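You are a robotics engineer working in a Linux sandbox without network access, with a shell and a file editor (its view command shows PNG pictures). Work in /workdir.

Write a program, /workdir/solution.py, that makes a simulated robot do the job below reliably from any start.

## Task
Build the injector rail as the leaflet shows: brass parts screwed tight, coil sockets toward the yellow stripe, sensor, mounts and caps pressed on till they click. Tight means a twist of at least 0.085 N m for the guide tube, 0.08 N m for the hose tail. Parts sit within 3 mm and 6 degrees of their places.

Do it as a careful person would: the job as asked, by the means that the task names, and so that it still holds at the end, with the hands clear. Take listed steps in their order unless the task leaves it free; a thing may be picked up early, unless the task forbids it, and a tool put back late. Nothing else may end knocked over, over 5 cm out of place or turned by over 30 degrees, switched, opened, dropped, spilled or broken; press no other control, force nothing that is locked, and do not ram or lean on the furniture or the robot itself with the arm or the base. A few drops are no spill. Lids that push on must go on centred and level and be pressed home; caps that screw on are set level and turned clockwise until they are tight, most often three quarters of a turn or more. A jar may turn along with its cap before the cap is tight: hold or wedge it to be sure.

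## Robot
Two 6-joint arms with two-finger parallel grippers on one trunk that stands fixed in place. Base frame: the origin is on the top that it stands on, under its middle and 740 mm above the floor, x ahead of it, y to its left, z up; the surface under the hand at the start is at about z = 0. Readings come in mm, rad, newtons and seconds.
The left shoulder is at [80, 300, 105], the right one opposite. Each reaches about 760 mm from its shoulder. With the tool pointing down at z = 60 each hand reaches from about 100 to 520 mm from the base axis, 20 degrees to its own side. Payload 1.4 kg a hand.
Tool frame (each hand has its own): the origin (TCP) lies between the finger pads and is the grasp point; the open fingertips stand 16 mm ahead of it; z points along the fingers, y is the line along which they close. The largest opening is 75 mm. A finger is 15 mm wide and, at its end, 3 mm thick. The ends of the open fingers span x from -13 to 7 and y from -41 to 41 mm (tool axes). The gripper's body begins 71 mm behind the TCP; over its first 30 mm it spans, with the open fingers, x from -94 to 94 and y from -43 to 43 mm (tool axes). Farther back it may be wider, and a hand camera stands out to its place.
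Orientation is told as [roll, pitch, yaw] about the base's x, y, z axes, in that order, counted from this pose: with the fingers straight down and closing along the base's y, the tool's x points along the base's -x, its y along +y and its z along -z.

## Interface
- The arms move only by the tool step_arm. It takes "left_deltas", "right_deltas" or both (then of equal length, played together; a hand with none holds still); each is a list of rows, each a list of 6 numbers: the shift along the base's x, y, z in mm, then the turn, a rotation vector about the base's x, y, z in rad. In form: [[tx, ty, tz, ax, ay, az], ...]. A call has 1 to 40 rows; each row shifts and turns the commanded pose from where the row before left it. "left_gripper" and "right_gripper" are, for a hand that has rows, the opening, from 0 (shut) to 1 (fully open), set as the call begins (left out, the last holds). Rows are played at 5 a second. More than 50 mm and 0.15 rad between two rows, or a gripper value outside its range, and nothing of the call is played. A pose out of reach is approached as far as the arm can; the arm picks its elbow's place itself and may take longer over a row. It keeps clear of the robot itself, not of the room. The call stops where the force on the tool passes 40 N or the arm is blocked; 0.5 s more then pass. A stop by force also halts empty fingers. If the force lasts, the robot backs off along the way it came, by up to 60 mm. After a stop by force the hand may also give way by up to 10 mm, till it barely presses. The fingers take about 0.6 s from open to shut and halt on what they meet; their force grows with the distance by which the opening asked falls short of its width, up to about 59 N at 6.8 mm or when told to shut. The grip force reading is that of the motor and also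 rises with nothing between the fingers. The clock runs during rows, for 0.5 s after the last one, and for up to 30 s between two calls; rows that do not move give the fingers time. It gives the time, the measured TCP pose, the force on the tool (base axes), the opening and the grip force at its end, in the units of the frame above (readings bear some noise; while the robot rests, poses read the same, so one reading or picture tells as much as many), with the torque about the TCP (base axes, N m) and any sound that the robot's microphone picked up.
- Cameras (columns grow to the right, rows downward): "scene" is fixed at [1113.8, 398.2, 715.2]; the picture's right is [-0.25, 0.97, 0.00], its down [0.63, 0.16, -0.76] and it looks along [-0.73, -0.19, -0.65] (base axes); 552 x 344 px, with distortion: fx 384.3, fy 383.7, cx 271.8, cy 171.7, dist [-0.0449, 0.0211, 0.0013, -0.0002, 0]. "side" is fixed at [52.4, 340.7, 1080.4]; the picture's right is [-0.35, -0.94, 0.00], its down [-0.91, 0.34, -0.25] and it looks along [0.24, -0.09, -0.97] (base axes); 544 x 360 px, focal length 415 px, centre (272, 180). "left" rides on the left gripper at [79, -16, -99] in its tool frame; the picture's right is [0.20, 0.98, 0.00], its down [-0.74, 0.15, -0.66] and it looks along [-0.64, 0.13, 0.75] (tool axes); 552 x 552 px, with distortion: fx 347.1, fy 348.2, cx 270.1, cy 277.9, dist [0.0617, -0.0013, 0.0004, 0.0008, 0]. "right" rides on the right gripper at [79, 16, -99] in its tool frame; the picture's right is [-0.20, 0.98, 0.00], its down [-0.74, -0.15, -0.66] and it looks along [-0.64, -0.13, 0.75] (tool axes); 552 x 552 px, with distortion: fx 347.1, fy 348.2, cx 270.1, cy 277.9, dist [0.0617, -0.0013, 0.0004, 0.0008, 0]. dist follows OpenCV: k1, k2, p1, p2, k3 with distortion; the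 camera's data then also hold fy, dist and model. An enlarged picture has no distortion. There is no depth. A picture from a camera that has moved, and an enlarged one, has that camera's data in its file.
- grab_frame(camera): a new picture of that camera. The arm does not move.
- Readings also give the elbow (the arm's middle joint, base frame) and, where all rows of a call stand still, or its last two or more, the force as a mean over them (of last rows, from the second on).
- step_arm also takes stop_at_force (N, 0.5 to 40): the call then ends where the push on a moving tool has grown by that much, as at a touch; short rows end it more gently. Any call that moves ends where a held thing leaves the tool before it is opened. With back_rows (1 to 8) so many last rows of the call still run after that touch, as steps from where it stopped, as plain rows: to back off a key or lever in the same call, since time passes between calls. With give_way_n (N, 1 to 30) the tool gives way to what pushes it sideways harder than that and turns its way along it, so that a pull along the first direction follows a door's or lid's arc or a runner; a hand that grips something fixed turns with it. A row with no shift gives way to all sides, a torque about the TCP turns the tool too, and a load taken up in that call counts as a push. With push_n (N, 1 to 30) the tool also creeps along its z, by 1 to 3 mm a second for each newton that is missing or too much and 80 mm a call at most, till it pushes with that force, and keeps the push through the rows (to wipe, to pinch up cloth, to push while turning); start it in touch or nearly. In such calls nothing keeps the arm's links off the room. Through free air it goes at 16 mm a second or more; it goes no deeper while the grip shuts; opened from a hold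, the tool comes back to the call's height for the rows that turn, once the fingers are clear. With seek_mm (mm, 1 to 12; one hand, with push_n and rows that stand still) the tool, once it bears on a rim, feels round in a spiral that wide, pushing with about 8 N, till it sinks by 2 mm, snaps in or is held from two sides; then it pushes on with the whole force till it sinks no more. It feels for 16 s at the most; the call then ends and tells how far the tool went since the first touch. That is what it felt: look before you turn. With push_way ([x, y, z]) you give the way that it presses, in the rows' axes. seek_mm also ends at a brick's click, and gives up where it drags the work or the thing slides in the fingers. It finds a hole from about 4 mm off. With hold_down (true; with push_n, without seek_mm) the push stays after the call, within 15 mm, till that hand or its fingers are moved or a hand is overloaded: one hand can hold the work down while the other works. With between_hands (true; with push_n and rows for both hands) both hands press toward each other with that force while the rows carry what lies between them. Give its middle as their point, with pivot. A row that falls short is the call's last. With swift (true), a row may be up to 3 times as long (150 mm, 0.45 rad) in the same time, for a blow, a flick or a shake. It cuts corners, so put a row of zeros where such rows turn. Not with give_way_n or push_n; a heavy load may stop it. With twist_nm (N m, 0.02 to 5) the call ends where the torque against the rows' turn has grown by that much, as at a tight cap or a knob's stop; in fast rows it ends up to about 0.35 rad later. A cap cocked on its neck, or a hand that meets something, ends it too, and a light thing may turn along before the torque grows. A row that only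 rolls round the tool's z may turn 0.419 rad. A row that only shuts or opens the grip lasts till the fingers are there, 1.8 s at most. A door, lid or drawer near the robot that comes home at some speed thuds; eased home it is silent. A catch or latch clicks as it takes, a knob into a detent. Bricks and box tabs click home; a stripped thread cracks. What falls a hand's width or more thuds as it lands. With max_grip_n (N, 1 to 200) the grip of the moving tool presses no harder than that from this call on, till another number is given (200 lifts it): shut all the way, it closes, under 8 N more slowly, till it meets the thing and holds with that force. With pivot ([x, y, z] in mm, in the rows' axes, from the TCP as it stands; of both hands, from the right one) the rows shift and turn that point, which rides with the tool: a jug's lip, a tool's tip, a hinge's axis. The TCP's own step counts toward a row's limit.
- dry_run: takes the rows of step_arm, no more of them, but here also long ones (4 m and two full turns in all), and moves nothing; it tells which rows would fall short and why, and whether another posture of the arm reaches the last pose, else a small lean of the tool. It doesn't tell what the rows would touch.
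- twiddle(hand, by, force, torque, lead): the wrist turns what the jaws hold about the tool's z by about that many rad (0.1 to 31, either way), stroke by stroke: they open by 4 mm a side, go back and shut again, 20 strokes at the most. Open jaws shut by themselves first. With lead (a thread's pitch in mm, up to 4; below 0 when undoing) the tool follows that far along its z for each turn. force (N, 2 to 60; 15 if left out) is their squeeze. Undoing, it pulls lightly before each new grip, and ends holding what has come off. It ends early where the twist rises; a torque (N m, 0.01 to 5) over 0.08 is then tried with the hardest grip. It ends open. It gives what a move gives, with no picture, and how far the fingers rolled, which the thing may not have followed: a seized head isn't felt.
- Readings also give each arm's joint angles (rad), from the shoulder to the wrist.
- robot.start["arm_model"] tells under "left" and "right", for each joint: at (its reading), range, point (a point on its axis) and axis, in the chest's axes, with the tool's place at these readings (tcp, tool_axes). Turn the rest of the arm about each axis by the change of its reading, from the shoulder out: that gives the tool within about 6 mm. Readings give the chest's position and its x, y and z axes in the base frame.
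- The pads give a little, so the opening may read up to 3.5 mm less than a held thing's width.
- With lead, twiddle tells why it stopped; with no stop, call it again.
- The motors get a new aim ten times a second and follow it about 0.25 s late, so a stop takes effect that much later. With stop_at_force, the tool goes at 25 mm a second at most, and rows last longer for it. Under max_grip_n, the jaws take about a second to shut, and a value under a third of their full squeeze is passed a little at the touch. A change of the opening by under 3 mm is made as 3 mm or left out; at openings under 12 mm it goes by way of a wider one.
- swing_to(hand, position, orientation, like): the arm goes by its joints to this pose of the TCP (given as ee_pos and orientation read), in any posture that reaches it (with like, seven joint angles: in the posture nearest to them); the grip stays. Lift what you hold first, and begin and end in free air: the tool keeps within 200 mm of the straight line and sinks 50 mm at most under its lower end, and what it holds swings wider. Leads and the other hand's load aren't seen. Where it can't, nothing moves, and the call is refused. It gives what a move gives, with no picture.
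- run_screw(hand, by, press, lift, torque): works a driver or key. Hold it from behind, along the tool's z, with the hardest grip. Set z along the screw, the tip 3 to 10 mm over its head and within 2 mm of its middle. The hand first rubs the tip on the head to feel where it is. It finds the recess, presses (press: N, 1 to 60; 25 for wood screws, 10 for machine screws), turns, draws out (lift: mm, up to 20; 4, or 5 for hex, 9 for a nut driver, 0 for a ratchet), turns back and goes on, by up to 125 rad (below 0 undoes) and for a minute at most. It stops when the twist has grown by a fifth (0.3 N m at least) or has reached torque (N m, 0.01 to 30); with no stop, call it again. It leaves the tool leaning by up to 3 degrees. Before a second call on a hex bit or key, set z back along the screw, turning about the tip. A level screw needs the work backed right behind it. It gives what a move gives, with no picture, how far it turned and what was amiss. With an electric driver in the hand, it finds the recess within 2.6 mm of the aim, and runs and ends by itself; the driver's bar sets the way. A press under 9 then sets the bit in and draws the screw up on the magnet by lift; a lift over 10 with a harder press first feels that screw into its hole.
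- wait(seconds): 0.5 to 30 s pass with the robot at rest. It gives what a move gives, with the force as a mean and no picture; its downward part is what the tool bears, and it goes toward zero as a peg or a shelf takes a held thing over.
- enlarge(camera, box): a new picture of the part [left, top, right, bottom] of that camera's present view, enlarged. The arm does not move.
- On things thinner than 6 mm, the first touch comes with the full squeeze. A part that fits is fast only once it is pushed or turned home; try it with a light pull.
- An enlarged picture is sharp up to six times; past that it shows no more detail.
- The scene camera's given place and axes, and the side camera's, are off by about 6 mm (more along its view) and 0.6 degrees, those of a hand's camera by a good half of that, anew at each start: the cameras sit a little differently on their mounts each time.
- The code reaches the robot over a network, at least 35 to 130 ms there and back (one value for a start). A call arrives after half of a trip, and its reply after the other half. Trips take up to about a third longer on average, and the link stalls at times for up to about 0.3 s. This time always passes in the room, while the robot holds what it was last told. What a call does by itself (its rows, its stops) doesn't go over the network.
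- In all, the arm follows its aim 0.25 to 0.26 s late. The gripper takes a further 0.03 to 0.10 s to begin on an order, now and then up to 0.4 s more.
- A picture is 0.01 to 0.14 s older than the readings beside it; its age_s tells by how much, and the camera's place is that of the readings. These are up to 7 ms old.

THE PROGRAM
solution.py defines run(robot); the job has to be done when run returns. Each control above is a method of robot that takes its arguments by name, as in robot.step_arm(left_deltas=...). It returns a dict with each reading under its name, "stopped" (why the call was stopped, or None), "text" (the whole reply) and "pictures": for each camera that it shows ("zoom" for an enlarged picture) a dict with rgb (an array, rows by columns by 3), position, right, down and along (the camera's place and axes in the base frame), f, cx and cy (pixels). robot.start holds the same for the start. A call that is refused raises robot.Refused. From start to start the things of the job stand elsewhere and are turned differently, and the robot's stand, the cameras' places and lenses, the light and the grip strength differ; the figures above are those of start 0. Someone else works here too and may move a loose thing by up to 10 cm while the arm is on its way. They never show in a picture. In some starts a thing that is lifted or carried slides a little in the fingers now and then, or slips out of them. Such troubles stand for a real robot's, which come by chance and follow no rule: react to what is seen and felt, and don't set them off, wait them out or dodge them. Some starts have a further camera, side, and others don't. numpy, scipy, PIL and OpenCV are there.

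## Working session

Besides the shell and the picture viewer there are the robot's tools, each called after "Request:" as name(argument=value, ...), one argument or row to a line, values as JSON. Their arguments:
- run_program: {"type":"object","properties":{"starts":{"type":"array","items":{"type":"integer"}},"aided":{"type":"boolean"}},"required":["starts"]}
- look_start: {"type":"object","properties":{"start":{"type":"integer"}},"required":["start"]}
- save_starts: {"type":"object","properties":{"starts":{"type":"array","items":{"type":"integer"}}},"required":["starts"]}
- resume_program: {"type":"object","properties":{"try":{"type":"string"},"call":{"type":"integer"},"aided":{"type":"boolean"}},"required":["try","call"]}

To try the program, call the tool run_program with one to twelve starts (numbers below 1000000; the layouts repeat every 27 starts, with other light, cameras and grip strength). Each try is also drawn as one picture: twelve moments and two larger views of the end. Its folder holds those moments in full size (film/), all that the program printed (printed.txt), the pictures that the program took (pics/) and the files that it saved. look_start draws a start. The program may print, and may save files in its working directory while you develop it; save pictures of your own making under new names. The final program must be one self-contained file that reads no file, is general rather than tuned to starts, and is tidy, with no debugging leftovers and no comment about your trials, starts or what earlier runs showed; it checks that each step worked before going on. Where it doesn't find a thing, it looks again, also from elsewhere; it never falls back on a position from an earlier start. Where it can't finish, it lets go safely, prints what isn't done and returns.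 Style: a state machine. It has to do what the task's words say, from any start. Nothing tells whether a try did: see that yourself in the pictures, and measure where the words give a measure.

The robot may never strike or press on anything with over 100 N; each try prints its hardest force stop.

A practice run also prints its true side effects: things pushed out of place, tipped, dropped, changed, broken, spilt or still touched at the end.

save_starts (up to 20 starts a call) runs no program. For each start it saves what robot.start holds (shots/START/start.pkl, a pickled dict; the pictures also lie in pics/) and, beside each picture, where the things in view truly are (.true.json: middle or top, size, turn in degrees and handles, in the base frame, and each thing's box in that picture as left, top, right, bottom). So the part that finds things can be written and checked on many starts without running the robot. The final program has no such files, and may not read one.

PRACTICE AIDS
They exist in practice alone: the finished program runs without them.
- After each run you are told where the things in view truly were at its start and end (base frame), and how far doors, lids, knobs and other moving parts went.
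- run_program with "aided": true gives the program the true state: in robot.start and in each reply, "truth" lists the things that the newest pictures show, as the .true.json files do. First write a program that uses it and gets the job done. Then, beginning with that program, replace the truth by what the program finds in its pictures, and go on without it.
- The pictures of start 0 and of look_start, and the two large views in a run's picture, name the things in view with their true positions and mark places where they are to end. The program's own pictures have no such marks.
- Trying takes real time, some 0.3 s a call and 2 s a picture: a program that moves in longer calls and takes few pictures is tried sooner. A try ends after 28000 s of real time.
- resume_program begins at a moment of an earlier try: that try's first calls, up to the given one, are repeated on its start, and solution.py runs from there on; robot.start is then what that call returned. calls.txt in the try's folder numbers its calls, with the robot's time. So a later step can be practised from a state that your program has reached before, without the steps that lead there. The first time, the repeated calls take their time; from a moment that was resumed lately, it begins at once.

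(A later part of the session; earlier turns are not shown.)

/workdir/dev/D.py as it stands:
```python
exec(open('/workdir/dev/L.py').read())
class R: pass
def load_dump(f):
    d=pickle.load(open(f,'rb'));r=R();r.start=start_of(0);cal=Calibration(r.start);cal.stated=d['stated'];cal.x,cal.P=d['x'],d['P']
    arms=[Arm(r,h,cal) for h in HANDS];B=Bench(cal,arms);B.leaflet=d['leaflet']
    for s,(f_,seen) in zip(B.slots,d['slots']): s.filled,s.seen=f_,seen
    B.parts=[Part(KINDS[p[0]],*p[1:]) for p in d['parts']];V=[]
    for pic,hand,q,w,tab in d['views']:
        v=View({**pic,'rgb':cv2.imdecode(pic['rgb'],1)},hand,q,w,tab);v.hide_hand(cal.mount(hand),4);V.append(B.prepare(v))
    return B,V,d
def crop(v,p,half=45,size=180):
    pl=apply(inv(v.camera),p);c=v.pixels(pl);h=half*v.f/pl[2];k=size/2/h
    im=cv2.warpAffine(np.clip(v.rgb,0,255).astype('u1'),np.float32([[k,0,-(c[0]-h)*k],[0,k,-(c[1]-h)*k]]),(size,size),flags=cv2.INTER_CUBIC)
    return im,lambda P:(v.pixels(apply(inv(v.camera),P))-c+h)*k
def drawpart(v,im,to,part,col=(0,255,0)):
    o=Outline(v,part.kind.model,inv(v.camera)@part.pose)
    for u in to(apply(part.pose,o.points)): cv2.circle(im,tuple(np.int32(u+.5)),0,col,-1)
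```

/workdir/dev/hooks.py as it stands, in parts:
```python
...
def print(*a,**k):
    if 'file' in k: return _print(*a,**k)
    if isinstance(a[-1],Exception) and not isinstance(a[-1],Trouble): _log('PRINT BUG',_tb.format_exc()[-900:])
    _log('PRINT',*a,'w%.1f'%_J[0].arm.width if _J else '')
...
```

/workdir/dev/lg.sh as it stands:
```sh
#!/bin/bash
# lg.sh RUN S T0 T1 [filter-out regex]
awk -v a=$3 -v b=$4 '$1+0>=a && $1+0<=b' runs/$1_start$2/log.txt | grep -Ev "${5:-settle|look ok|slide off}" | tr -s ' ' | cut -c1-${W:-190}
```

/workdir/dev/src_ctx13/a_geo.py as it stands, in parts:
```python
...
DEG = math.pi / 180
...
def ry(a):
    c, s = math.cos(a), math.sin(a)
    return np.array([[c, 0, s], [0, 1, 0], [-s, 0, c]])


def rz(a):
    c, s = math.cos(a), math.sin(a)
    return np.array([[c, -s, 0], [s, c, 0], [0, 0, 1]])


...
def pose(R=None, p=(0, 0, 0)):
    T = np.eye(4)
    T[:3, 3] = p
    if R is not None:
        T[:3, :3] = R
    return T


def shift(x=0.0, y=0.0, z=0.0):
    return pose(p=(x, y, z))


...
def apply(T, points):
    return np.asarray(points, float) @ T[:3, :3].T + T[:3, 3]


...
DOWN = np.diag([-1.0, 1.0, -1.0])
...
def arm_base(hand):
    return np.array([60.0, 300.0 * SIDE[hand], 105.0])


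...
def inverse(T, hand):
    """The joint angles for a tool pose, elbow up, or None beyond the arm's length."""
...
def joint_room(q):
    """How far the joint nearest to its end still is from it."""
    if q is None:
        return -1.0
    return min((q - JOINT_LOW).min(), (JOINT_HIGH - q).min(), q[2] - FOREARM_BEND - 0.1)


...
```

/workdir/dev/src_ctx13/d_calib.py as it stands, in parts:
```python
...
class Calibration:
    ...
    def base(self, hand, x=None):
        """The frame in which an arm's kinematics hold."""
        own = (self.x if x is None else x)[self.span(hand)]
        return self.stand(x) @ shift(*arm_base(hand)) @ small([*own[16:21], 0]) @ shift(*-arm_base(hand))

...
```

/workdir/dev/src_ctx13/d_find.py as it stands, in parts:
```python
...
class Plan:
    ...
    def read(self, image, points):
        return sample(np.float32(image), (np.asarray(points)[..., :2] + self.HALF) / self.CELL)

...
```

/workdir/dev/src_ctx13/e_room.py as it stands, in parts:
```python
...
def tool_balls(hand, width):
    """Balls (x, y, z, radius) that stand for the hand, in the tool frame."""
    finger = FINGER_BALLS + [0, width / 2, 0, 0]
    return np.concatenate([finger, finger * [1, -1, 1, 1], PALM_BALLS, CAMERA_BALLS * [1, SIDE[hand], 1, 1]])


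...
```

```bash
cd /workdir && W=150 dev/lg.sh 041 165 270 900 'look |settle|slide off|PLAN|plan |REACH_B|DRAW_N|FIND|MAKE_W' | uniq | head -90
```

```text
 274.8 displacement [-11.8 -9.9 -3.1] 0.91 [-22.6 75.3 33.9 -3.1 4.4 79.2]
 277.8 loose plunger upright [ 44.3 -336.6 14.9] sup 0.78 upright d[-13.6 -7.7 -1.5] z0.5 dyaw 10
 277.8 nudge right tip[ 0. 0. 25.8] ax[ 2.2 -9.1 -3.6] way[-30.6 25.7 0. ]
 292.2 displacement [13.2 18.5 10.8] 0.72 [ 19. 80.7 19.8 14.5 -11.7 -79.5]
 295.0 displacement [11.4 12.4 9.2] 0.76 [ 20.3 73.1 33.8 8.9 -12.7 -80.2]
 297.4 displacement [11.2 12.8 8.5] 0.74 [ 20.4 73.5 32.8 9.1 -13. -79.9]
 301.7 #201 step_arm {'push_n': 2} F [12.8 3.1 -0.8] M [-8. 7. -2.] w 0.0 tcp [761.1 -33.8 25.5] | 
 304.5 before rise tip [ 14.3 -309. 17. ] F [ 4.7 2. -0.2] tcp [730.2 -59.3 6.7]
 314.0 loose plunger upright [ 30.8 -344.3 13.4] sup 0.83 lying d[-10.1 -0.1 -6.4] z1.1 dyaw 158
 314.0 nudge None
 314.0 PRINT Trouble: no way to take the plunger w0.0
 314.0 PUT_BACK #210 
 314.0 BACK_OFF #210 
 327.5 loose plunger lying [-169.4 -54.3 6. ] sup 0.17 None
 332.6 loose plunger upright [-186.7 -59. 12.9] sup 0.18 None
 336.9 loose plunger lying [ 20.6 -344.4 7.1] sup 0.82 lying d[-6.3 -3. -1.3] z-0.3 dyaw -1
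 336.9 nudge None
 336.9 PRINT Trouble: no way to take the plunger w0.0
 336.9 PUT_BACK #219 
 336.9 BACK_OFF #219 
 349.4 loose plunger lying [ -56.7 -426.9 6. ] sup 0.13 None
 356.2 loose plunger lying [-187.1 -431.2 6. ] sup 0.30 None
 362.3 loose plunger lying [ 14.3 -347.3 5.7] sup 0.89 lying d[8.7 4.7 1.1] z0.8 dyaw 2
 362.3 nudge None
 362.3 nudge right tip[ 0.3 1.6 12. ] ax[ 4.9 -7.8 -3.9] way[ 6.9 39.4 0. ]
 362.3 nudge right tip[ 4.7 -26.6 7. ] ax[ 1.3 -7.5 -6.4] way[-10.4 59.1 0. ]
 387.0 displacement [-3.3 6.3 7.5] 0.78 [ 21.1 76.3 18.7 40.5 -13.7 -104. ]
 389.7 displacement [-3.2 2.3 6.7] 0.80 [ 20.9 70.6 29.4 35. -13.7 -104.2]
 394.0 #235 step_arm {'push_n': 2} F [-0.7 -1.4 1.4] M [-3. -2. -1.] w 0.0 tcp [721.7 -45.8 9.2] | 
 397.8 before rise tip [ 18. -244. 12.3] F [11.9 3.2 -0.7] tcp [665.8 -49.1 8.3]
 407.4 loose plunger lying [ 11.4 -352.1 6. ] sup 0.80 lying d[ 4.2 1.7 -0.9] z-0.9 dyaw -2
 407.4 nudge None
 407.4 PRINT Trouble: no way to take the plunger w0.0
 407.4 PUT_BACK #243 
 407.4 BACK_OFF #243 
 423.7 loose plunger lying [ 15.6 -350.3 5.1] sup 0.80 lying d[-3.1 0.1 -0.1] z-1.0 dyaw -0
 423.7 nudge None
 423.7 PRINT Trouble: no way to take the plunger w0.0
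 423.7 PUT_BACK #246 
 423.7 BACK_OFF #246 
 440.2 loose plunger lying [ 12.5 -350.3 5. ] sup 0.79 lying d[9.2 6.8 0.2] z-0.7 dyaw 0
 440.2 nudge None
 440.2 nudge right tip[ 0.3 1.8 12. ] ax[ 4.9 -7.8 -3.9] way[ 6.9 39.4 0. ]
 440.2 nudge right tip[ 5.4 -30.7 3. ] ax[ 1.7 -6.2 -7.7] way[-6.9 39.4 0. ]
 474.4 displacement None 0.33 [ 18.8 55.7 53.4 35. -7. -100.7]
 477.1 loose plunger upright [ -10.8 -208.2 12.9] sup 0.16 None
 481.4 loose plunger upright [ -70.2 -130.8 12.9] sup 0.18 None
 486.6 loose plunger lying [ -48.9 -426. 6. ] sup 0.29 None
 490.2 loose plunger lying [ 17.1 -348.6 6. ] sup 0.80 lying d[-1.6 1.1 0. ] z0.0 dyaw -2
 490.2 nudge None
 490.2 PRINT Trouble: no way to take the plunger w0.0
 490.2 PUT_BACK #264 
 490.2 BACK_OFF #264 
 507.0 loose plunger upright [ 194.3 -234.7 12.9] sup 0.21 None
 507.0 SEARCH #267 
 524.1 parts gui/l(191,192)83 mou/l(103,-74)83 coi/u(98,208)69 coi/u(12,240)64 cap/u(90,134)80 gui/l(-73,94)83 cap/u(-101,17)63 mou/l(-150,-72)88 sen/
 557.3 parts gui/l(191,192)83 mou/l(103,-74)83 coi/u(98,208)69 coi/u(12,240)64 cap/u(90,134)80 gui/l(-73,94)83 cap/u(-101,17)63 mou/l(-150,-72)88 sen/
 575.9 loose plunger upright [ -38.8 -205. 16.9] sup 0.19 None
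 584.7 loose plunger lying [ 16.5 -344.8 6. ] sup 0.81 lying d[-4.9 -4.7 -1.1] z-1.1 dyaw 30
 584.7 nudge None
 584.7 PRINT Trouble: no way to take the plunger w0.0
 584.7 PUT_BACK #302 
 584.7 BACK_OFF #302 
 598.1 loose plunger upright [ -38.8 -242.8 16.9] sup 0.20 None
 602.0 loose plunger upright [ -38.8 -280.6 16.9] sup 0.14 None
 610.0 loose plunger upright [ -38.8 -318.4 16.9] sup 0.15 None
 617.2 loose plunger lying [ 11.6 -349.5 4.9] sup 0.83 lying d[-0.5 -1.7 -0.7] z-1.9 dyaw -0
 617.2 nudge None
 617.2 PRINT Trouble: no way to take the plunger w0.0
 617.2 PUT_BACK #314 
 617.2 BACK_OFF #314 
 632.9 loose plunger lying [ 11. -351.2 4.1] sup 0.67 lying d[-0.2 -1.3 -0.1] z-2.0 dyaw -1
 632.9 nudge None
 632.9 PRINT Trouble: no way to take the plunger w0.0
 632.9 PUT_BACK #317 
 632.9 BACK_OFF #317 
 648.9 loose plunger lying [ 10.8 -352.5 4. ] sup 0.81 lying d[ 0.1 2.1 -0.5] z-2.4 dyaw 1
 648.9 nudge None
 648.9 PRINT Trouble: no way to take the plunger w0.0
 648.9 PUT_BACK #320 
 648.9 BACK_OFF #320 
 648.9 SEARCH #320 
 648.9 COMB #320 
 669.3 loose plunger lying [ 15.9 -346.2 6. ] sup 0.80 lying d[-4.2 -3.3 -0.9] z-0.9 dyaw 29
 669.3 nudge None
 669.3 PRINT Trouble: no way to take the plunger w0.0
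 669.3 PUT_BACK #325 
 669.3 BACK_OFF #325 
 685.6 loose plunger lying [ 11.6 -349.5 5.1] sup 0.64 lying d[-1.1 0.6 -1.2] z-2.1 dyaw -1
 685.6 nudge None
```

```bash
cd /workdir && cat dev/sh.py; python dev/sh.py 041_192:225-256 041_192:378-466; sed -n '/^def displacement/,/^$/p' src/d_find.py
```

```text
"""sh.py RUN_startS:T0-T1[:tag] ... -> /tmp/a.png contact sheet of the shots"""
import sys,glob,cv2,numpy as np
ims=[]
for a in sys.argv[1:]:
    p=a.split(':');run,s=p[0].split('_');t0,t1=map(int,p[1].split('-'))
    for f in sorted(glob.glob(f'/workdir/runs/{run}_start{s}/shot_*.jpg')):
        _,n,t,tag=f.split('/')[-1][:-4].split('_')
        if t0<=int(t)<=t1 and (len(p)<3 or tag in p[2]): im=cv2.imread(f);cv2.putText(im,s,(240,268),0,.5,(0,255,255),1);ims.append(im)
n=min(5,len(ims))
while len(ims)%n: ims.append(ims[0]*0)
cv2.imwrite('/tmp/a.png',np.vstack([np.hstack(ims[i:i+n]) for i in range(0,len(ims),n)]));print(len(ims))
25
def displacement(view, part):
    """How far from its noted place a part shows in a close view, in height too; None if it doesn't show."""
    eye, distance = view.camera[:3, 3], norm(part.centre - view.camera[:3, 3])
    ray = Patch(view, part.place[:3, 3], 26).match(part.kind, part.stance, [heading(part.place)]).centre - eye
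    guesses = [shift(*eye + ray / norm(ray) * (distance + more) - part.centre) @ part.pose for more in (-10, 0, 10)]
    fits = [Fit(view, model, inv(view.camera) @ guess, spread(7, 4), 3 * view.f / distance)
            for guess in guesses for model in part.kind.looks]
    fit = max(fits, key=lambda fit: fit.support)
    return apply(view.camera @ fit.pose @ inv(part.pose), part.centre) - part.centre if fit.support > 0.45 else None
```

View /tmp/a.png

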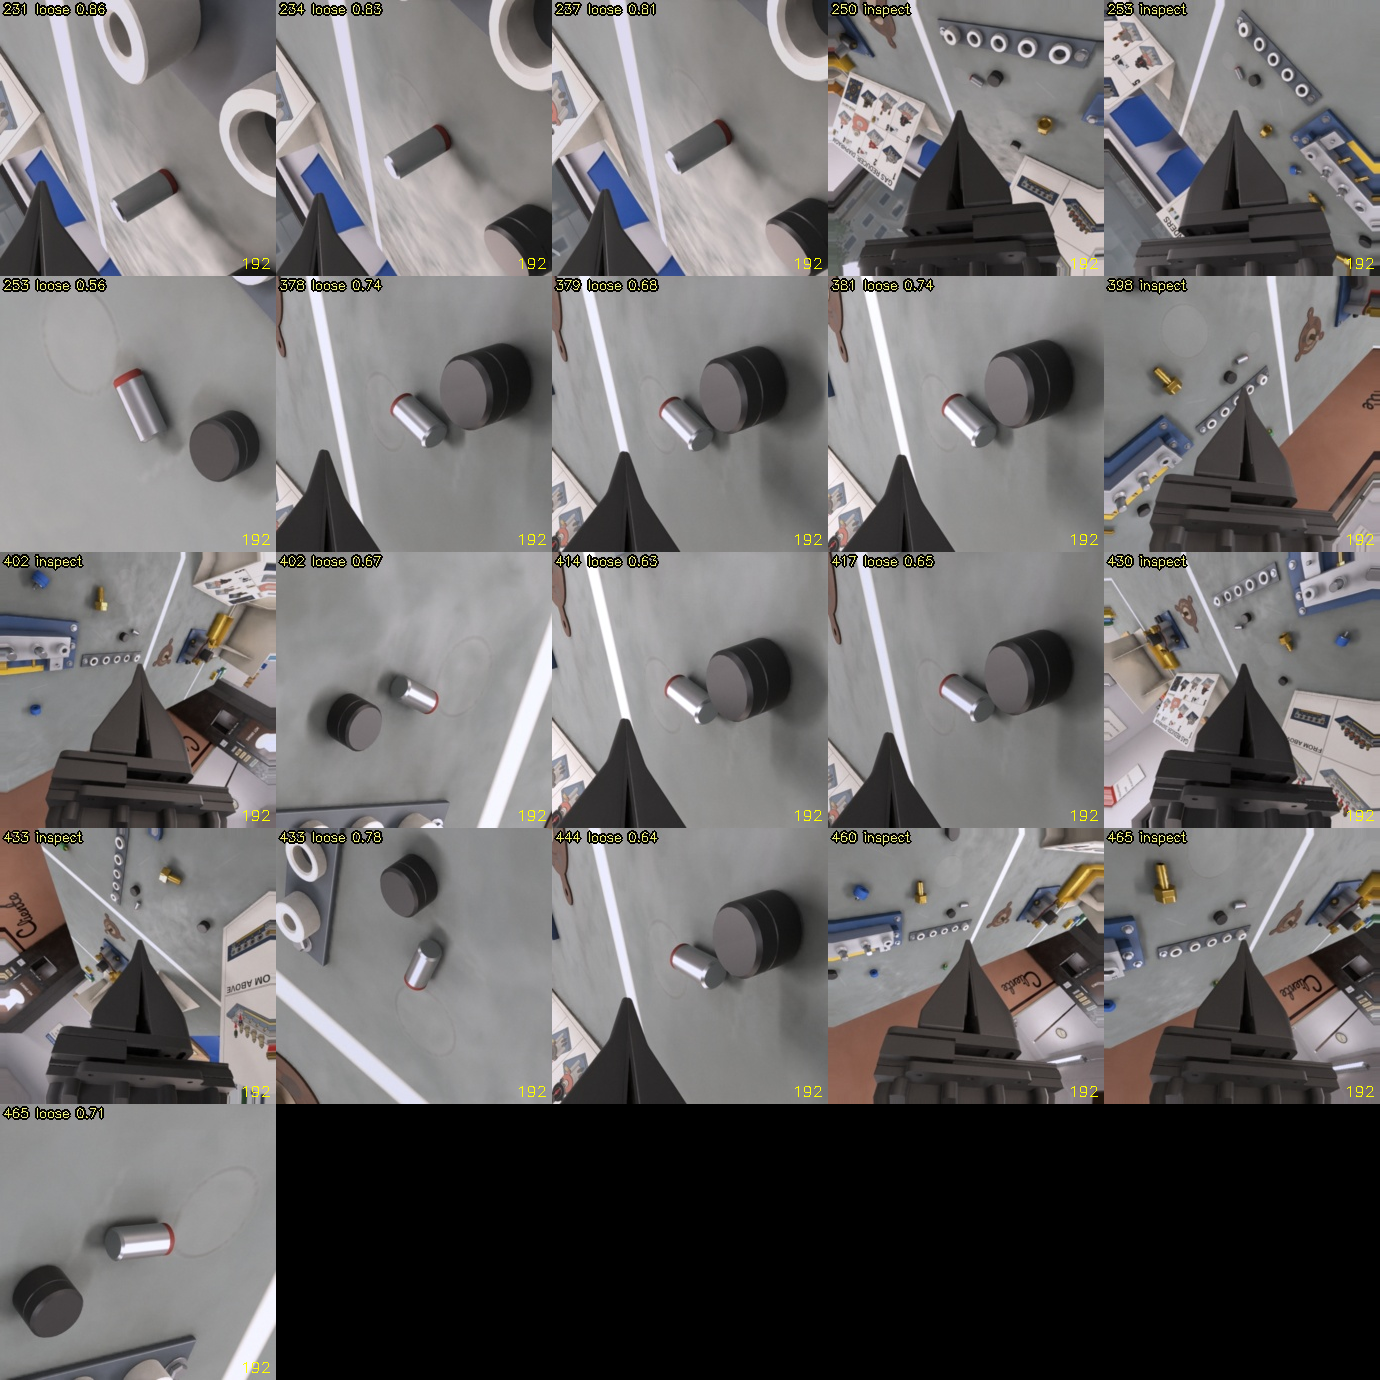

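```bash
cd /workdir && cat > /tmp/r.py <<'E'
exec(open('/workdir/dev/D.py').read())
h='right';base=arm_base(h)
def reach(R,z,pad):
    lo=None
    for r in range(800,560,-1):
        T=pose(R,(base[0]+r,base[1],z))@shift(z=-pad)
        if all(joint_room(inverse(shift(z=d)@T,h))>0.02 for d in (0,30)): return r,T
    return 0,None
for name,z,w in (('upright plunger z=21',21,32),('cap z=11',11,42),('lying plunger z=8',8,22)):
  print(name)
  for roll in (0,15,-15,25,-25,30,-30,35,-35,40,-40,45,-45,50,-50,60,-60):
    best=(0,)
    for tilt in range(44,82,2):
      for yaw in (-6,-3,0,3,6):
        R=rz(yaw*DEG)@ry(-tilt*DEG)@rz(roll*DEG)@DOWN
        T=pose(R,(0,0,z))@shift(z=-8);b=tool_balls(h,w);c=(apply(T,b[:,:3])[:,2]-b[:,3]);body=c[b[:,2]<-20].min()
        if body<4: continue
        r,T=reach(R,z,8)
        if r>best[0]: best=(r,tilt,yaw,round(body),round(c[b[:,2]>=-20].min()))
    print('  roll',roll,best)
E
python /tmp/r.py
```

```text
upright plunger z=21
  roll 0 (686, 52, -3, 9, 12)
  roll 15 (687, 52, 0, 8, 9)
  roll -15 (703, 56, -6, 5, 9)
  roll 25 (698, 54, 3, 5, 6)
  roll -25 (713, 58, -6, 7, 6)
  roll 30 (700, 54, 6, 6, 5)
  roll -30 (722, 60, -6, 6, 5)
  roll 35 (702, 54, 6, 8, 5)
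  roll -35 (730, 62, -6, 6, 4)
  roll 40 (711, 56, 6, 6, 4)
  roll -40 (738, 64, -6, 6, 4)
  roll 45 (721, 58, 6, 5, 3)
  roll -45 (746, 66, -6, 7, 3)
  roll 50 (723, 58, 6, 8, 2)
  roll -50 (753, 68, -6, 8, 2)
  roll 60 (740, 62, 6, 8, 1)
  roll -60 (765, 72, -6, 5, 1)
cap z=11
  roll 0 (672, 48, -3, 8, 2)
  roll 15 (674, 48, 3, 7, -2)
  roll -15 (690, 52, -6, 4, -2)
  roll 25 (677, 48, 6, 9, -5)
  roll -25 (701, 54, -6, 5, -5)
  roll 30 (687, 50, 6, 6, -6)
  roll -30 (710, 56, -6, 5, -7)
  roll 35 (689, 50, 6, 7, -7)
  roll -35 (719, 58, -6, 4, -8)
  roll 40 (699, 52, 6, 5, -9)
  roll -40 (727, 60, -6, 5, -9)
  roll 45 (701, 52, 6, 8, -10)
  roll -45 (729, 60, -6, 4, -10)
  roll 50 (711, 54, 6, 7, -11)
  roll -50 (725, 58, -6, 4, -11)
  roll 60 (716, 54, 6, 5, -12)
  roll -60 (716, 54, -6, 5, -12)
lying plunger z=8
  roll 0 (673, 48, -3, 5, -1)
  roll 15 (675, 48, 6, 4, -3)
  roll -15 (683, 50, -6, 6, -3)
  roll 25 (677, 48, 3, 6, -5)
  roll -25 (694, 52, -6, 7, -5)
  roll 30 (679, 48, 3, 7, -5)
  roll -30 (703, 54, -6, 6, -6)
  roll 35 (689, 50, 6, 4, -6)
  roll -35 (712, 56, -6, 6, -6)
  roll 40 (692, 50, 6, 7, -7)
  roll -40 (721, 58, -6, 6, -7)
  roll 45 (702, 52, 6, 5, -7)
  roll -45 (730, 60, -6, 7, -7)
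  roll 50 (711, 54, 6, 4, -8)
  roll -50 (738, 62, -6, 5, -8)
  roll 60 (723, 56, 6, 8, -8)
  roll -60 (736, 60, -6, 5, -8)
```

```bash
cd /workdir && for f in 038_start111 037_start3 037_start30 036_start3 036_start30; do echo == $f; tail -1 runs/$f/printed.txt; grep -E "nudge [lr]|before rise|loose (plunger|cap).* -(2[6-9]|3)[0-9][0-9.]* .*d\[|plan .* -(2[3-9]|3)[0-9][0-9.]* .*cost" runs/$f/log.txt | tr -s ' ' | cut -c1-130 | awk '/nudge/{n=$0;next} /before rise/{print l; print n; print $1,$4,$5,$6,$7,$8;next} /loose/{l=$0;next} {print}' | head -40; done; sed -n 60,100p src/b_models.py
```

```text
== 038_start111
t 4153 #################### effort 352 cpu 1922
 356.2 loose plunger upright [ 38.4 -336.5 13.4] sup 0.85 upright d[-7.8 -9.6 -1.8] z-1.3 dyaw 0
 356.2 nudge right tip[ 0. 0. 25.9] ax[ 5.5 -7.8 -3. ] way[ 6.9 39.4 0. ]
383.0 tip [ 44.4 -299.4 17.3]
 471.2 loose plunger lying [ 36.4 -329.4 4.4] sup 0.60 lying d[ 2.5 -1.6 0. ] z-1.5 dyaw 0
 471.2 nudge left tip[ 6.7 5.6 12. ] ax[-1.3 -9.1 -3.9] way[30.6 25.7 0. ]
492.4 tip [ 73.5 -306.5 9.3]
 505.6 loose plunger lying [ 38.9 -331. 4.5] sup 0.67 lying d[-20.4 5.8 0. ] z-1.5 dyaw 3
 505.6 nudge right tip[ 3.8 -21.6 12. ] ax[ 2.1 -8. -5.6] way[-13.9 78.8 0. ]
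546.8 tip [ 16.9 -234.5 12.7]
 560.2 loose plunger lying [ 18.2 -323.2 6. ] sup 0.54 lying d[11.1 6.1 -0.6] z-0.6 dyaw -4
 560.2 nudge right tip[-1.5 8.7 12. ] ax[ 4.7 -7.1 -5.3] way[-6.9 39.4 0. ]
581.9 tip [ 30.3 -278.6 10.7]
 593.8 loose plunger lying [ 14.1 -274.8 6. ] sup 0.56 lying d[0.9 1.3 0.5] z0.5 dyaw -1
 593.8 nudge right tip[-14.7 -25.5 4. ] ax[ 3.7 -7.8 -5.1] way[20. 34.6 0. ]
617.4 tip [ 16.2 -275.7 4.9]
 593.8 loose plunger lying [ 14.1 -274.8 6. ] sup 0.56 lying d[0.9 1.3 0.5] z0.5 dyaw -1
 630.8 nudge left tip[ 0. 0. 12.] ax[-6. -6.2 -5.1] way[80. 0. 0.]
662.1 tip [ 88.1 -251.5 5.
 673.2 loose plunger lying [ 77.8 -278. 6. ] sup 0.65 lying d[ 3. -4. -1.3] z-1.3 dyaw -6
 673.2 nudge left tip[ 0. 0. 12.] ax[-2.6 -7.2 -6.4] way[30. 52. 0.]
691.0 tip [ 105.9 -235.1 3.3]
 701.3 loose plunger lying [ 78. -278.7 6. ] sup 0.69 lying d[ 1. -1.9 -0.6] z-0.6 dyaw -5
 701.3 nudge left tip[ 0. 0. 12.] ax[-7.5 -4.7 -4.7] way[20. 34.6 0. ]
722.8 tip [ 94.5 -252.2 3.9]
 732.6 loose plunger lying [ 83.1 -276.2 6. ] sup 0.68 lying d[-3.2 -1.4 -1.2] z-1.2 dyaw 10
 732.6 nudge left tip[-18.7 -15.7 9. ] ax[-3.8 -7.6 -5.3] way[46. 38.6 0. ]
763.0 tip [ 95.7 -263.5 9.
 771.8 plan plunger lying [ 118.5 -249.9 4.5] score 0.66 left cost 29.9 tilt -42 open 37 -> ('upright', array([ 60. , 320. , 12.9]
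 732.6 loose plunger lying [ 83.1 -276.2 6. ] sup 0.68 lying d[-3.2 -1.4 -1.2] z-1.2 dyaw 10
 732.6 nudge left tip[-18.7 -15.7 9. ] ax[-3.8 -7.6 -5.3] way[46. 38.6 0. ]
2019.6 tip [ -29.4 -104.8 53.9]
 732.6 loose plunger lying [ 83.1 -276.2 6. ] sup 0.68 lying d[-3.2 -1.4 -1.2] z-1.2 dyaw 10
 732.6 nudge left tip[-18.7 -15.7 9. ] ax[-3.8 -7.6 -5.3] way[46. 38.6 0. ]
2144.0 tip [-31.8 104.4 51.3] F
 732.6 loose plunger lying [ 83.1 -276.2 6. ] sup 0.68 lying d[-3.2 -1.4 -1.2] z-1.2 dyaw 10
2151.5 nudge right tip[ -6.2 -35.1 3. ] ax[-1.3 -7.5 -6.4] way[ 20.8 118.2 0. ]
2172.0 tip [-245.2 -256.4 0.4] F
 732.6 loose plunger lying [ 83.1 -276.2 6. ] sup 0.68 lying d[-3.2 -1.4 -1.2] z-1.2 dyaw 10
2185.2 nudge right tip[ 6.8 -38.3 3. ] ax[ 1.4 -8.2 -5.6] way[-20.8 118.2 0. ]
2208.5 tip [-260.7 -268.9 1. ]
== 037_start3
t 602 .................... effort 78 cpu 129
 136.5 loose plunger upright [ 31.7 -347.8 11.6] sup 0.86 upright d[10.5 9.7 1.1] z-0.3 dyaw -7
 136.5 nudge left tip[ 0. 0. 25.9] ax[-1.6 -9.4 -3. ] way[91.9 77.1 0. ]
174.2 tip [ 128.6 -259.5 17.4]
 183.5 loose plunger upright [ 35.2 -344.3 12.9] sup 0.80 upright d[-3.9 -1.1 -1.2] z-1.2 dyaw -8
 183.5 nudge right tip[-0. 0. 25.9] ax[ 1.4 -9.3 -3.5] way[-20. 34.6 0. ]
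206.0 tip [ 8.7 -318.2 14.7]
 221.4 loose plunger upright [ 49.5 -335.1 12.9] sup 0.81 upright d[-11.1 -7.6 0.2] z0.2 dyaw -1
 221.4 nudge right tip[ 0. 0. 25.9] ax[ 6.2 -7. -3.5] way[-6.9 39.4 0. ]
251.8 tip [ 33.3 -293.9 17.1]
 264.8 loose plunger upright [ 29.7 -342.2 12.9] sup 0.83 upright d[ 1. -1.8 -0.5] z-0.5 dyaw 6
 264.8 nudge right tip[ 0. 0. 25.9] ax[ 5.6 -7.5 -3.5] way[-6.9 39.4 0. ]
287.8 tip [ 36. -295.5 17.
== 037_start30
t 609 .................... effort 75 cpu 119
 163.4 loose plunger upright [ 29.9 -346.4 11.5] sup 0.72 upright d[13.7 8.8 2.4] z0.9 dyaw -3
 163.4 nudge left tip[ 0. 0. 25.9] ax[-1.6 -9.4 -3. ] way[91.9 77.1 0. ]
199.7 tip [ 130.4 -259.7 17.1]
 453.3 loose plunger upright [ 29.8 -335.6 12.9] sup 0.80 upright d[ 5.2 -13.3 -0.8] z-0.8 dyaw -2
 453.3 nudge right tip[ 0. 0. 25.9] ax[ 5.5 -7.8 -3. ] way[ 6.9 39.4 0. ]
467.1 tip [ 48. -339.7 80.1]
 473.3 loose plunger upright [ 34.9 -348.8 12.2] sup 0.73 upright d[0.1 1.6 0. ] z-0.7 dyaw 2
 473.3 nudge right tip[-0.5 0.9 25.9] ax[ 1.4 -9.3 -3.5] way[-20. 34.6 0. ]
487.8 tip [ 37.8 -336.3 52.8]
 496.9 loose plunger upright [ 35.1 -347.2 12.2] sup 0.85 upright d[-1.8 0.1 -0.5] z-1.3 dyaw -1
 496.9 nudge right tip[ 0. 0. 25.9] ax[ 5.5 -7.8 -3. ] way[ 6.9 39.4 0. ]
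522.2 tip [ 55.2 -299.5 17.4]
 534.2 loose plunger upright [ 40.2 -307.7 11.7] sup 0.63 lying d[ 1.1 -13.1 -4.6] z1.1 dyaw 79
 534.2 nudge left tip[ 6.3 5.3 12. ] ax[-1.8 -8.8 -4.4] way[30.6 25.7 0. ]
565.4 tip [ 72.7 -290.2 3.3]
 575.3 loose plunger lying [ 35.6 -331.2 6. ] sup 0.60 lying d[ 0.5 -1. 0.5] z0.5 dyaw 3
 575.3 nudge left tip[ 6.4 5.4 12. ] ax[-1.3 -9.1 -3.9] way[91.9 77.1 0. ]
595.0 tip [ 126.6 -254.2 3.7]
== 036_start3
t 504 .................... effort 56 cpu 151
== 036_start30
t 602 .................... effort 59 cpu 150
    return lathe(paint, [(z0, r), (z1, r)], x, y, sides)


def hole(paint, r, z, x=0.0, y=0.0):
    return rod(paint, r, z - 0.05, z + 0.05, x, y)


SEAT_X, SEAT_YS, END_Y, PEG_X = 10.5, (-63.0, -21.0, 21.0, 63.0), 104.0, -30.0
RAIL = Model(
    [box("blue", (-49.3, 49.3), (-149.4, 149.4), (0, 12)),
     box("yellow", (-47.7, -35.5), (-85.1, 85.1), (11.9, 12.1)),
     box("steel", (-9.2, 30.2), (-120.5, 120.5), (12, 36.8)),
     rod("steel", 8, 36.8, 44.8, SEAT_X, END_Y), hole("black", 4.3, 44.8, SEAT_X, END_Y),
     rod("steel", 10.3, 36.8, 49.6, SEAT_X, -END_Y), hole("black", 4.3, 49.6, SEAT_X, -END_Y)]
    + [box("steel", (-42.1, -9.2), (y - 12.5, y + 12.5), (12, 24.6)) for y in (-END_Y, END_Y)]
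    + [rod("steel", 8.5, 36.8, 44.9, SEAT_X, y) for y in SEAT_YS]
    + [hole("black", 6.5, 44.9, SEAT_X, y) for y in SEAT_YS]
    + [rod("steel", 3, 24.6, 33.5, PEG_X, y, sides=12) for y in (-END_Y, END_Y)]
    + [box("unsure", (-1, 22), (s * 120.5, s * 137), (12, 29)) for s in (1, -1)]
    + [box("unsure", (-33, -9), (y - 4, y + 4), (18, 26)) for y in SEAT_YS], spacing=5.0)

RING_X, RING_YS = -38.8, [-205 - 37.8 * i for i in range(5)]
HOLDER = Model([box("slate", (-54, -24), (-385, -175), (0, 4)),
                rod("white", 11, 4, 16, RING_X, RING_YS[4]), hole("slate", 4.6, 16, RING_X, RING_YS[4])]
               + [rod("white", 11, 4, 10.5, RING_X, y) for y in RING_YS[:4]]
               + [hole("slate", 6.6, 10.5, RING_X, y) for y in RING_YS[:4]]
               + [rod("unsure", 6.5, 4, 9, RING_X, y, sides=12) for y in (-185, -376)])
LEAFLET = Model([("unsure", [(x, y, z) for y in (-215, 215) for x, z in ((0, 0), (145, 262), (195, 0))])], spacing=500)

FINGER = [("black", [(x, y, z) for z, back, thick in part for x in (back, 4.8) for y in (0, thick)])
          for part in ([(16, -4.8, 2.5), (-12, -30, 6)], [(-12, -30, 6), (-49, -64, 20.5), (-57, -64, 20.5)])]
FINGER += [box("black", (-88, -50), (0, 21), (-57, -42)), box("black", (-93, 5), (-30, 22), (-66, -54))]
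PALM = [box("black", (-93, 5), (-48, 48), (-80, -57)), rod("black", 30, -170, -78, -44, sides=12)]


def hand_solids(width):
    """The corner points of the hand's solids in the tool frame."""
    fingers = [(np.array(p) + [0, width / 2, 0]) * [1, s, 1] for s in (1, -1) for _, p in FINGER]
    return fingers + [np.array(p, float) for _, p in PALM]
```

```bash
cd /workdir && grep "#365\|#366" runs/041_start192/log.txt | cut -c100-400; sed -n '/^class Part/,/^def [a-z_]*(/p' src/d_find.py; sed -n '/^def in_holder/,/^$/p' src/*.py; sed -n '/^def likeness/,/^$/p' src/*.py;  sed -n '/^def recognise/,/^$/p' src/*.py; cat dev/nudge.py; sed -n 1,25p dev/plan1.py
```

```text
and out of reach, approached as far as the arm can: row 1 (row 1: the arm can't take that pose from this posture; short by 4.0 mm and 0.052 rad)

and out of reach, approached as far as the arm can: row 4 (row 4: joint 6 at its end (1 is at the shoulder); short by 4.0 mm and 0.052 rad)
class Part:
    """A loose part.

    place: a frame on the ground under its middle; score: how well the pictures matched; seen_from: from how far.
    """

    def __init__(self, kind, stance, place, score=1.0, seen_from=200.0):
        self.kind, self.stance, self.place, self.score, self.seen_from = kind, stance, place, score, seen_from
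        self.setbacks = self.clarity = 0
        self.pose = place @ kind.stances[stance]
        self.centre = apply(self.pose, (0, 0, kind.length / 2))


def in_holder(kind):
def in_holder(kind):
    """The parts of some kind that could stand in the holder's rings."""
    ys, z = {PLUNGER: (RING_YS[:4], 4), SENSOR: (RING_YS[4:], 5)}.get(kind, ([], 0))
    return [Part(kind, "upright", shift(RING_X, y, z), 0.42) for y in ys]

def likeness(A, B):
    return max(0.0, 1 - norm(gap(A, B) * [1, 1, 1, 40, 40, 40]) / 40)

def recognise(view, expected, guises, others):
    """What a close view shows where some part is expected: a part of some guises, well measured, or None."""
    patch, best = Patch(view, expected.place[:3, 3], 18), (0.0, None)
    guesses = [patch.match(*guise) for guise in guises]
    guesses.append(Patch(view, expected.place[:3, 3], 4).match(expected.kind, expected.stance))
    if expected.stance in LYING:
        quarter = heading(expected.place) + np.arange(-40, 41, 8) * DEG
        guesses += [patch.match(expected.kind, expected.stance, quarter + k * math.pi / 2) for k in range(4)]
    guesses = list(filter(None, map(plausible, guesses)))
    for guess in guesses:
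        if guess.score > max(other.score for other in guesses) - 0.2 and (guess.score > 0.42 or guess.kind is PLUNGER):
            found = refine(view, guess, others)
            stances = [stance for kind, stance in guises if kind is found.kind and stance not in LYING]
            if found.kind is COIL and found.stance in stances:
                found = orient_coil(view, found, expected, stances, others)
            if found.kind is CAP and found.stance in stances:
                found = Part(CAP, stances[-1 if bore_contrast(view, found) > 0.5 else 0], found.place, found.score)
            merit = found.score + guess.score + 0.05 * ((found.kind, found.stance) == (expected.kind, expected.stance))
            if found.score > 0.5 - 0.1 * over_holder(found) and merit > best[0]:
                best = (merit, found)
    return best[1]


# ---- far part practice: the real flow, but only for the parts at given places
_FAR={3:[(PLUNGER,(33,-343))],7:[(SENSOR,(-249,-170))]}
def _practice(job):
    B=job.bench;state=job.start
    while state!=job.choose_slot: state=state()
    lay=3 if job.arms[0].shoulder[0]>200 else 7
    for kind,xy in _FAR[lay]:
        job.slot=next(s for s in B.slots if s.kind is kind);job.inspect(np.array([*xy,10.]))
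        others=[p.centre for p in B.parts if p.kind is kind and norm(p.centre[:2]-xy)>30 and p.score>.45];state=job.find
        while state not in(job.align,job.finish) and job.slot.effort<75:
            for p in B.parts:
                if p.kind is kind and (any(norm(p.centre-c)<20 for c in others) or p.centre[0]<-60 or p.centre[1]>0): p.setbacks=9
            try: state=state()
            except Exception as e: print('T',e);job.put_back();job.back_off();state=job.find
        _print(kind.name,state.__name__,'effort',job.slot.effort,'t',_T[0])
def _setup(job):
    if 'truth' in job.robot.start: job.run=lambda:_practice(job)
exec(open('/workdir/dev/L.py').read())
class R: pass
def bench_of(s):
    r=R();r.start=start_of(0);cal=Calibration(r.start);arms=[Arm(r,h,cal) for h in HANDS];B=Bench(cal,arms)
    for a in arms:
        T=forward(np.array([.5*SIDE[a.hand],-.6,1.9,1.45,0,0]),a.hand);M=T[:3,:3]@DOWN
        a.reading={a.hand+'_ee_pos':T[:3,3],a.hand+'_orientation':[math.atan2(M[2,1],M[2,2]),-math.asin(M[2,0]),math.atan2(M[1,0],M[0,0])]}
    D=pickle.load(open('/workdir/dev/benches.pkl','rb'))
    if s in D:
        d=D[s];cal.x,cal.P,B.leaflet=d['x'],d['P'],d['leaflet'];B.parts=[Part(KINDS[p[0]],*p[1:]) for p in d['parts']];return B,arms
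    cal.x,cal.P,B.leaflet,parts=pickle.load(open(f'/workdir/dev/maps/{s}.pkl','rb'));B.parts=[Part(KINDS[k],st,p,sc) for k,st,p,sc in parts]
    return B,arms
if __name__=='__main__':
  for s in map(int,sys.argv[1:]):
    B,arms=bench_of(s);out=[];t00=time.time();n=[sum(p.kind is k for p in B.parts) for k in KINDS]
    need={k:sum(x.kind is k for x in B.slots) for k in KINDS}
    B.parts=[p for k in KINDS for p in sorted([p for p in B.parts if p.kind is k],key=lambda p:-p.score)[:need[k]]]
    for slot in B.slots:
        C=[p for p in B.parts if p.kind is slot.kind]
        if not C: out.append('none');slot.filled=True;continue
        part=C[0];t0=time.time();tx=''
        for _ in range(5):
            m=Planner(B,arms[:1],part,slot,False).next_move() or Planner(B,arms,part,slot,False).next_move() or Planner(B,arms[:1],part,slot,True).next_move() or Planner(B,arms,part,slot,True).next_move()
            B.forget(part)
            if not m: tx+='FAIL(r%d)'%min(norm((part.centre-a.shoulder)[:2]) for a in arms);break
```

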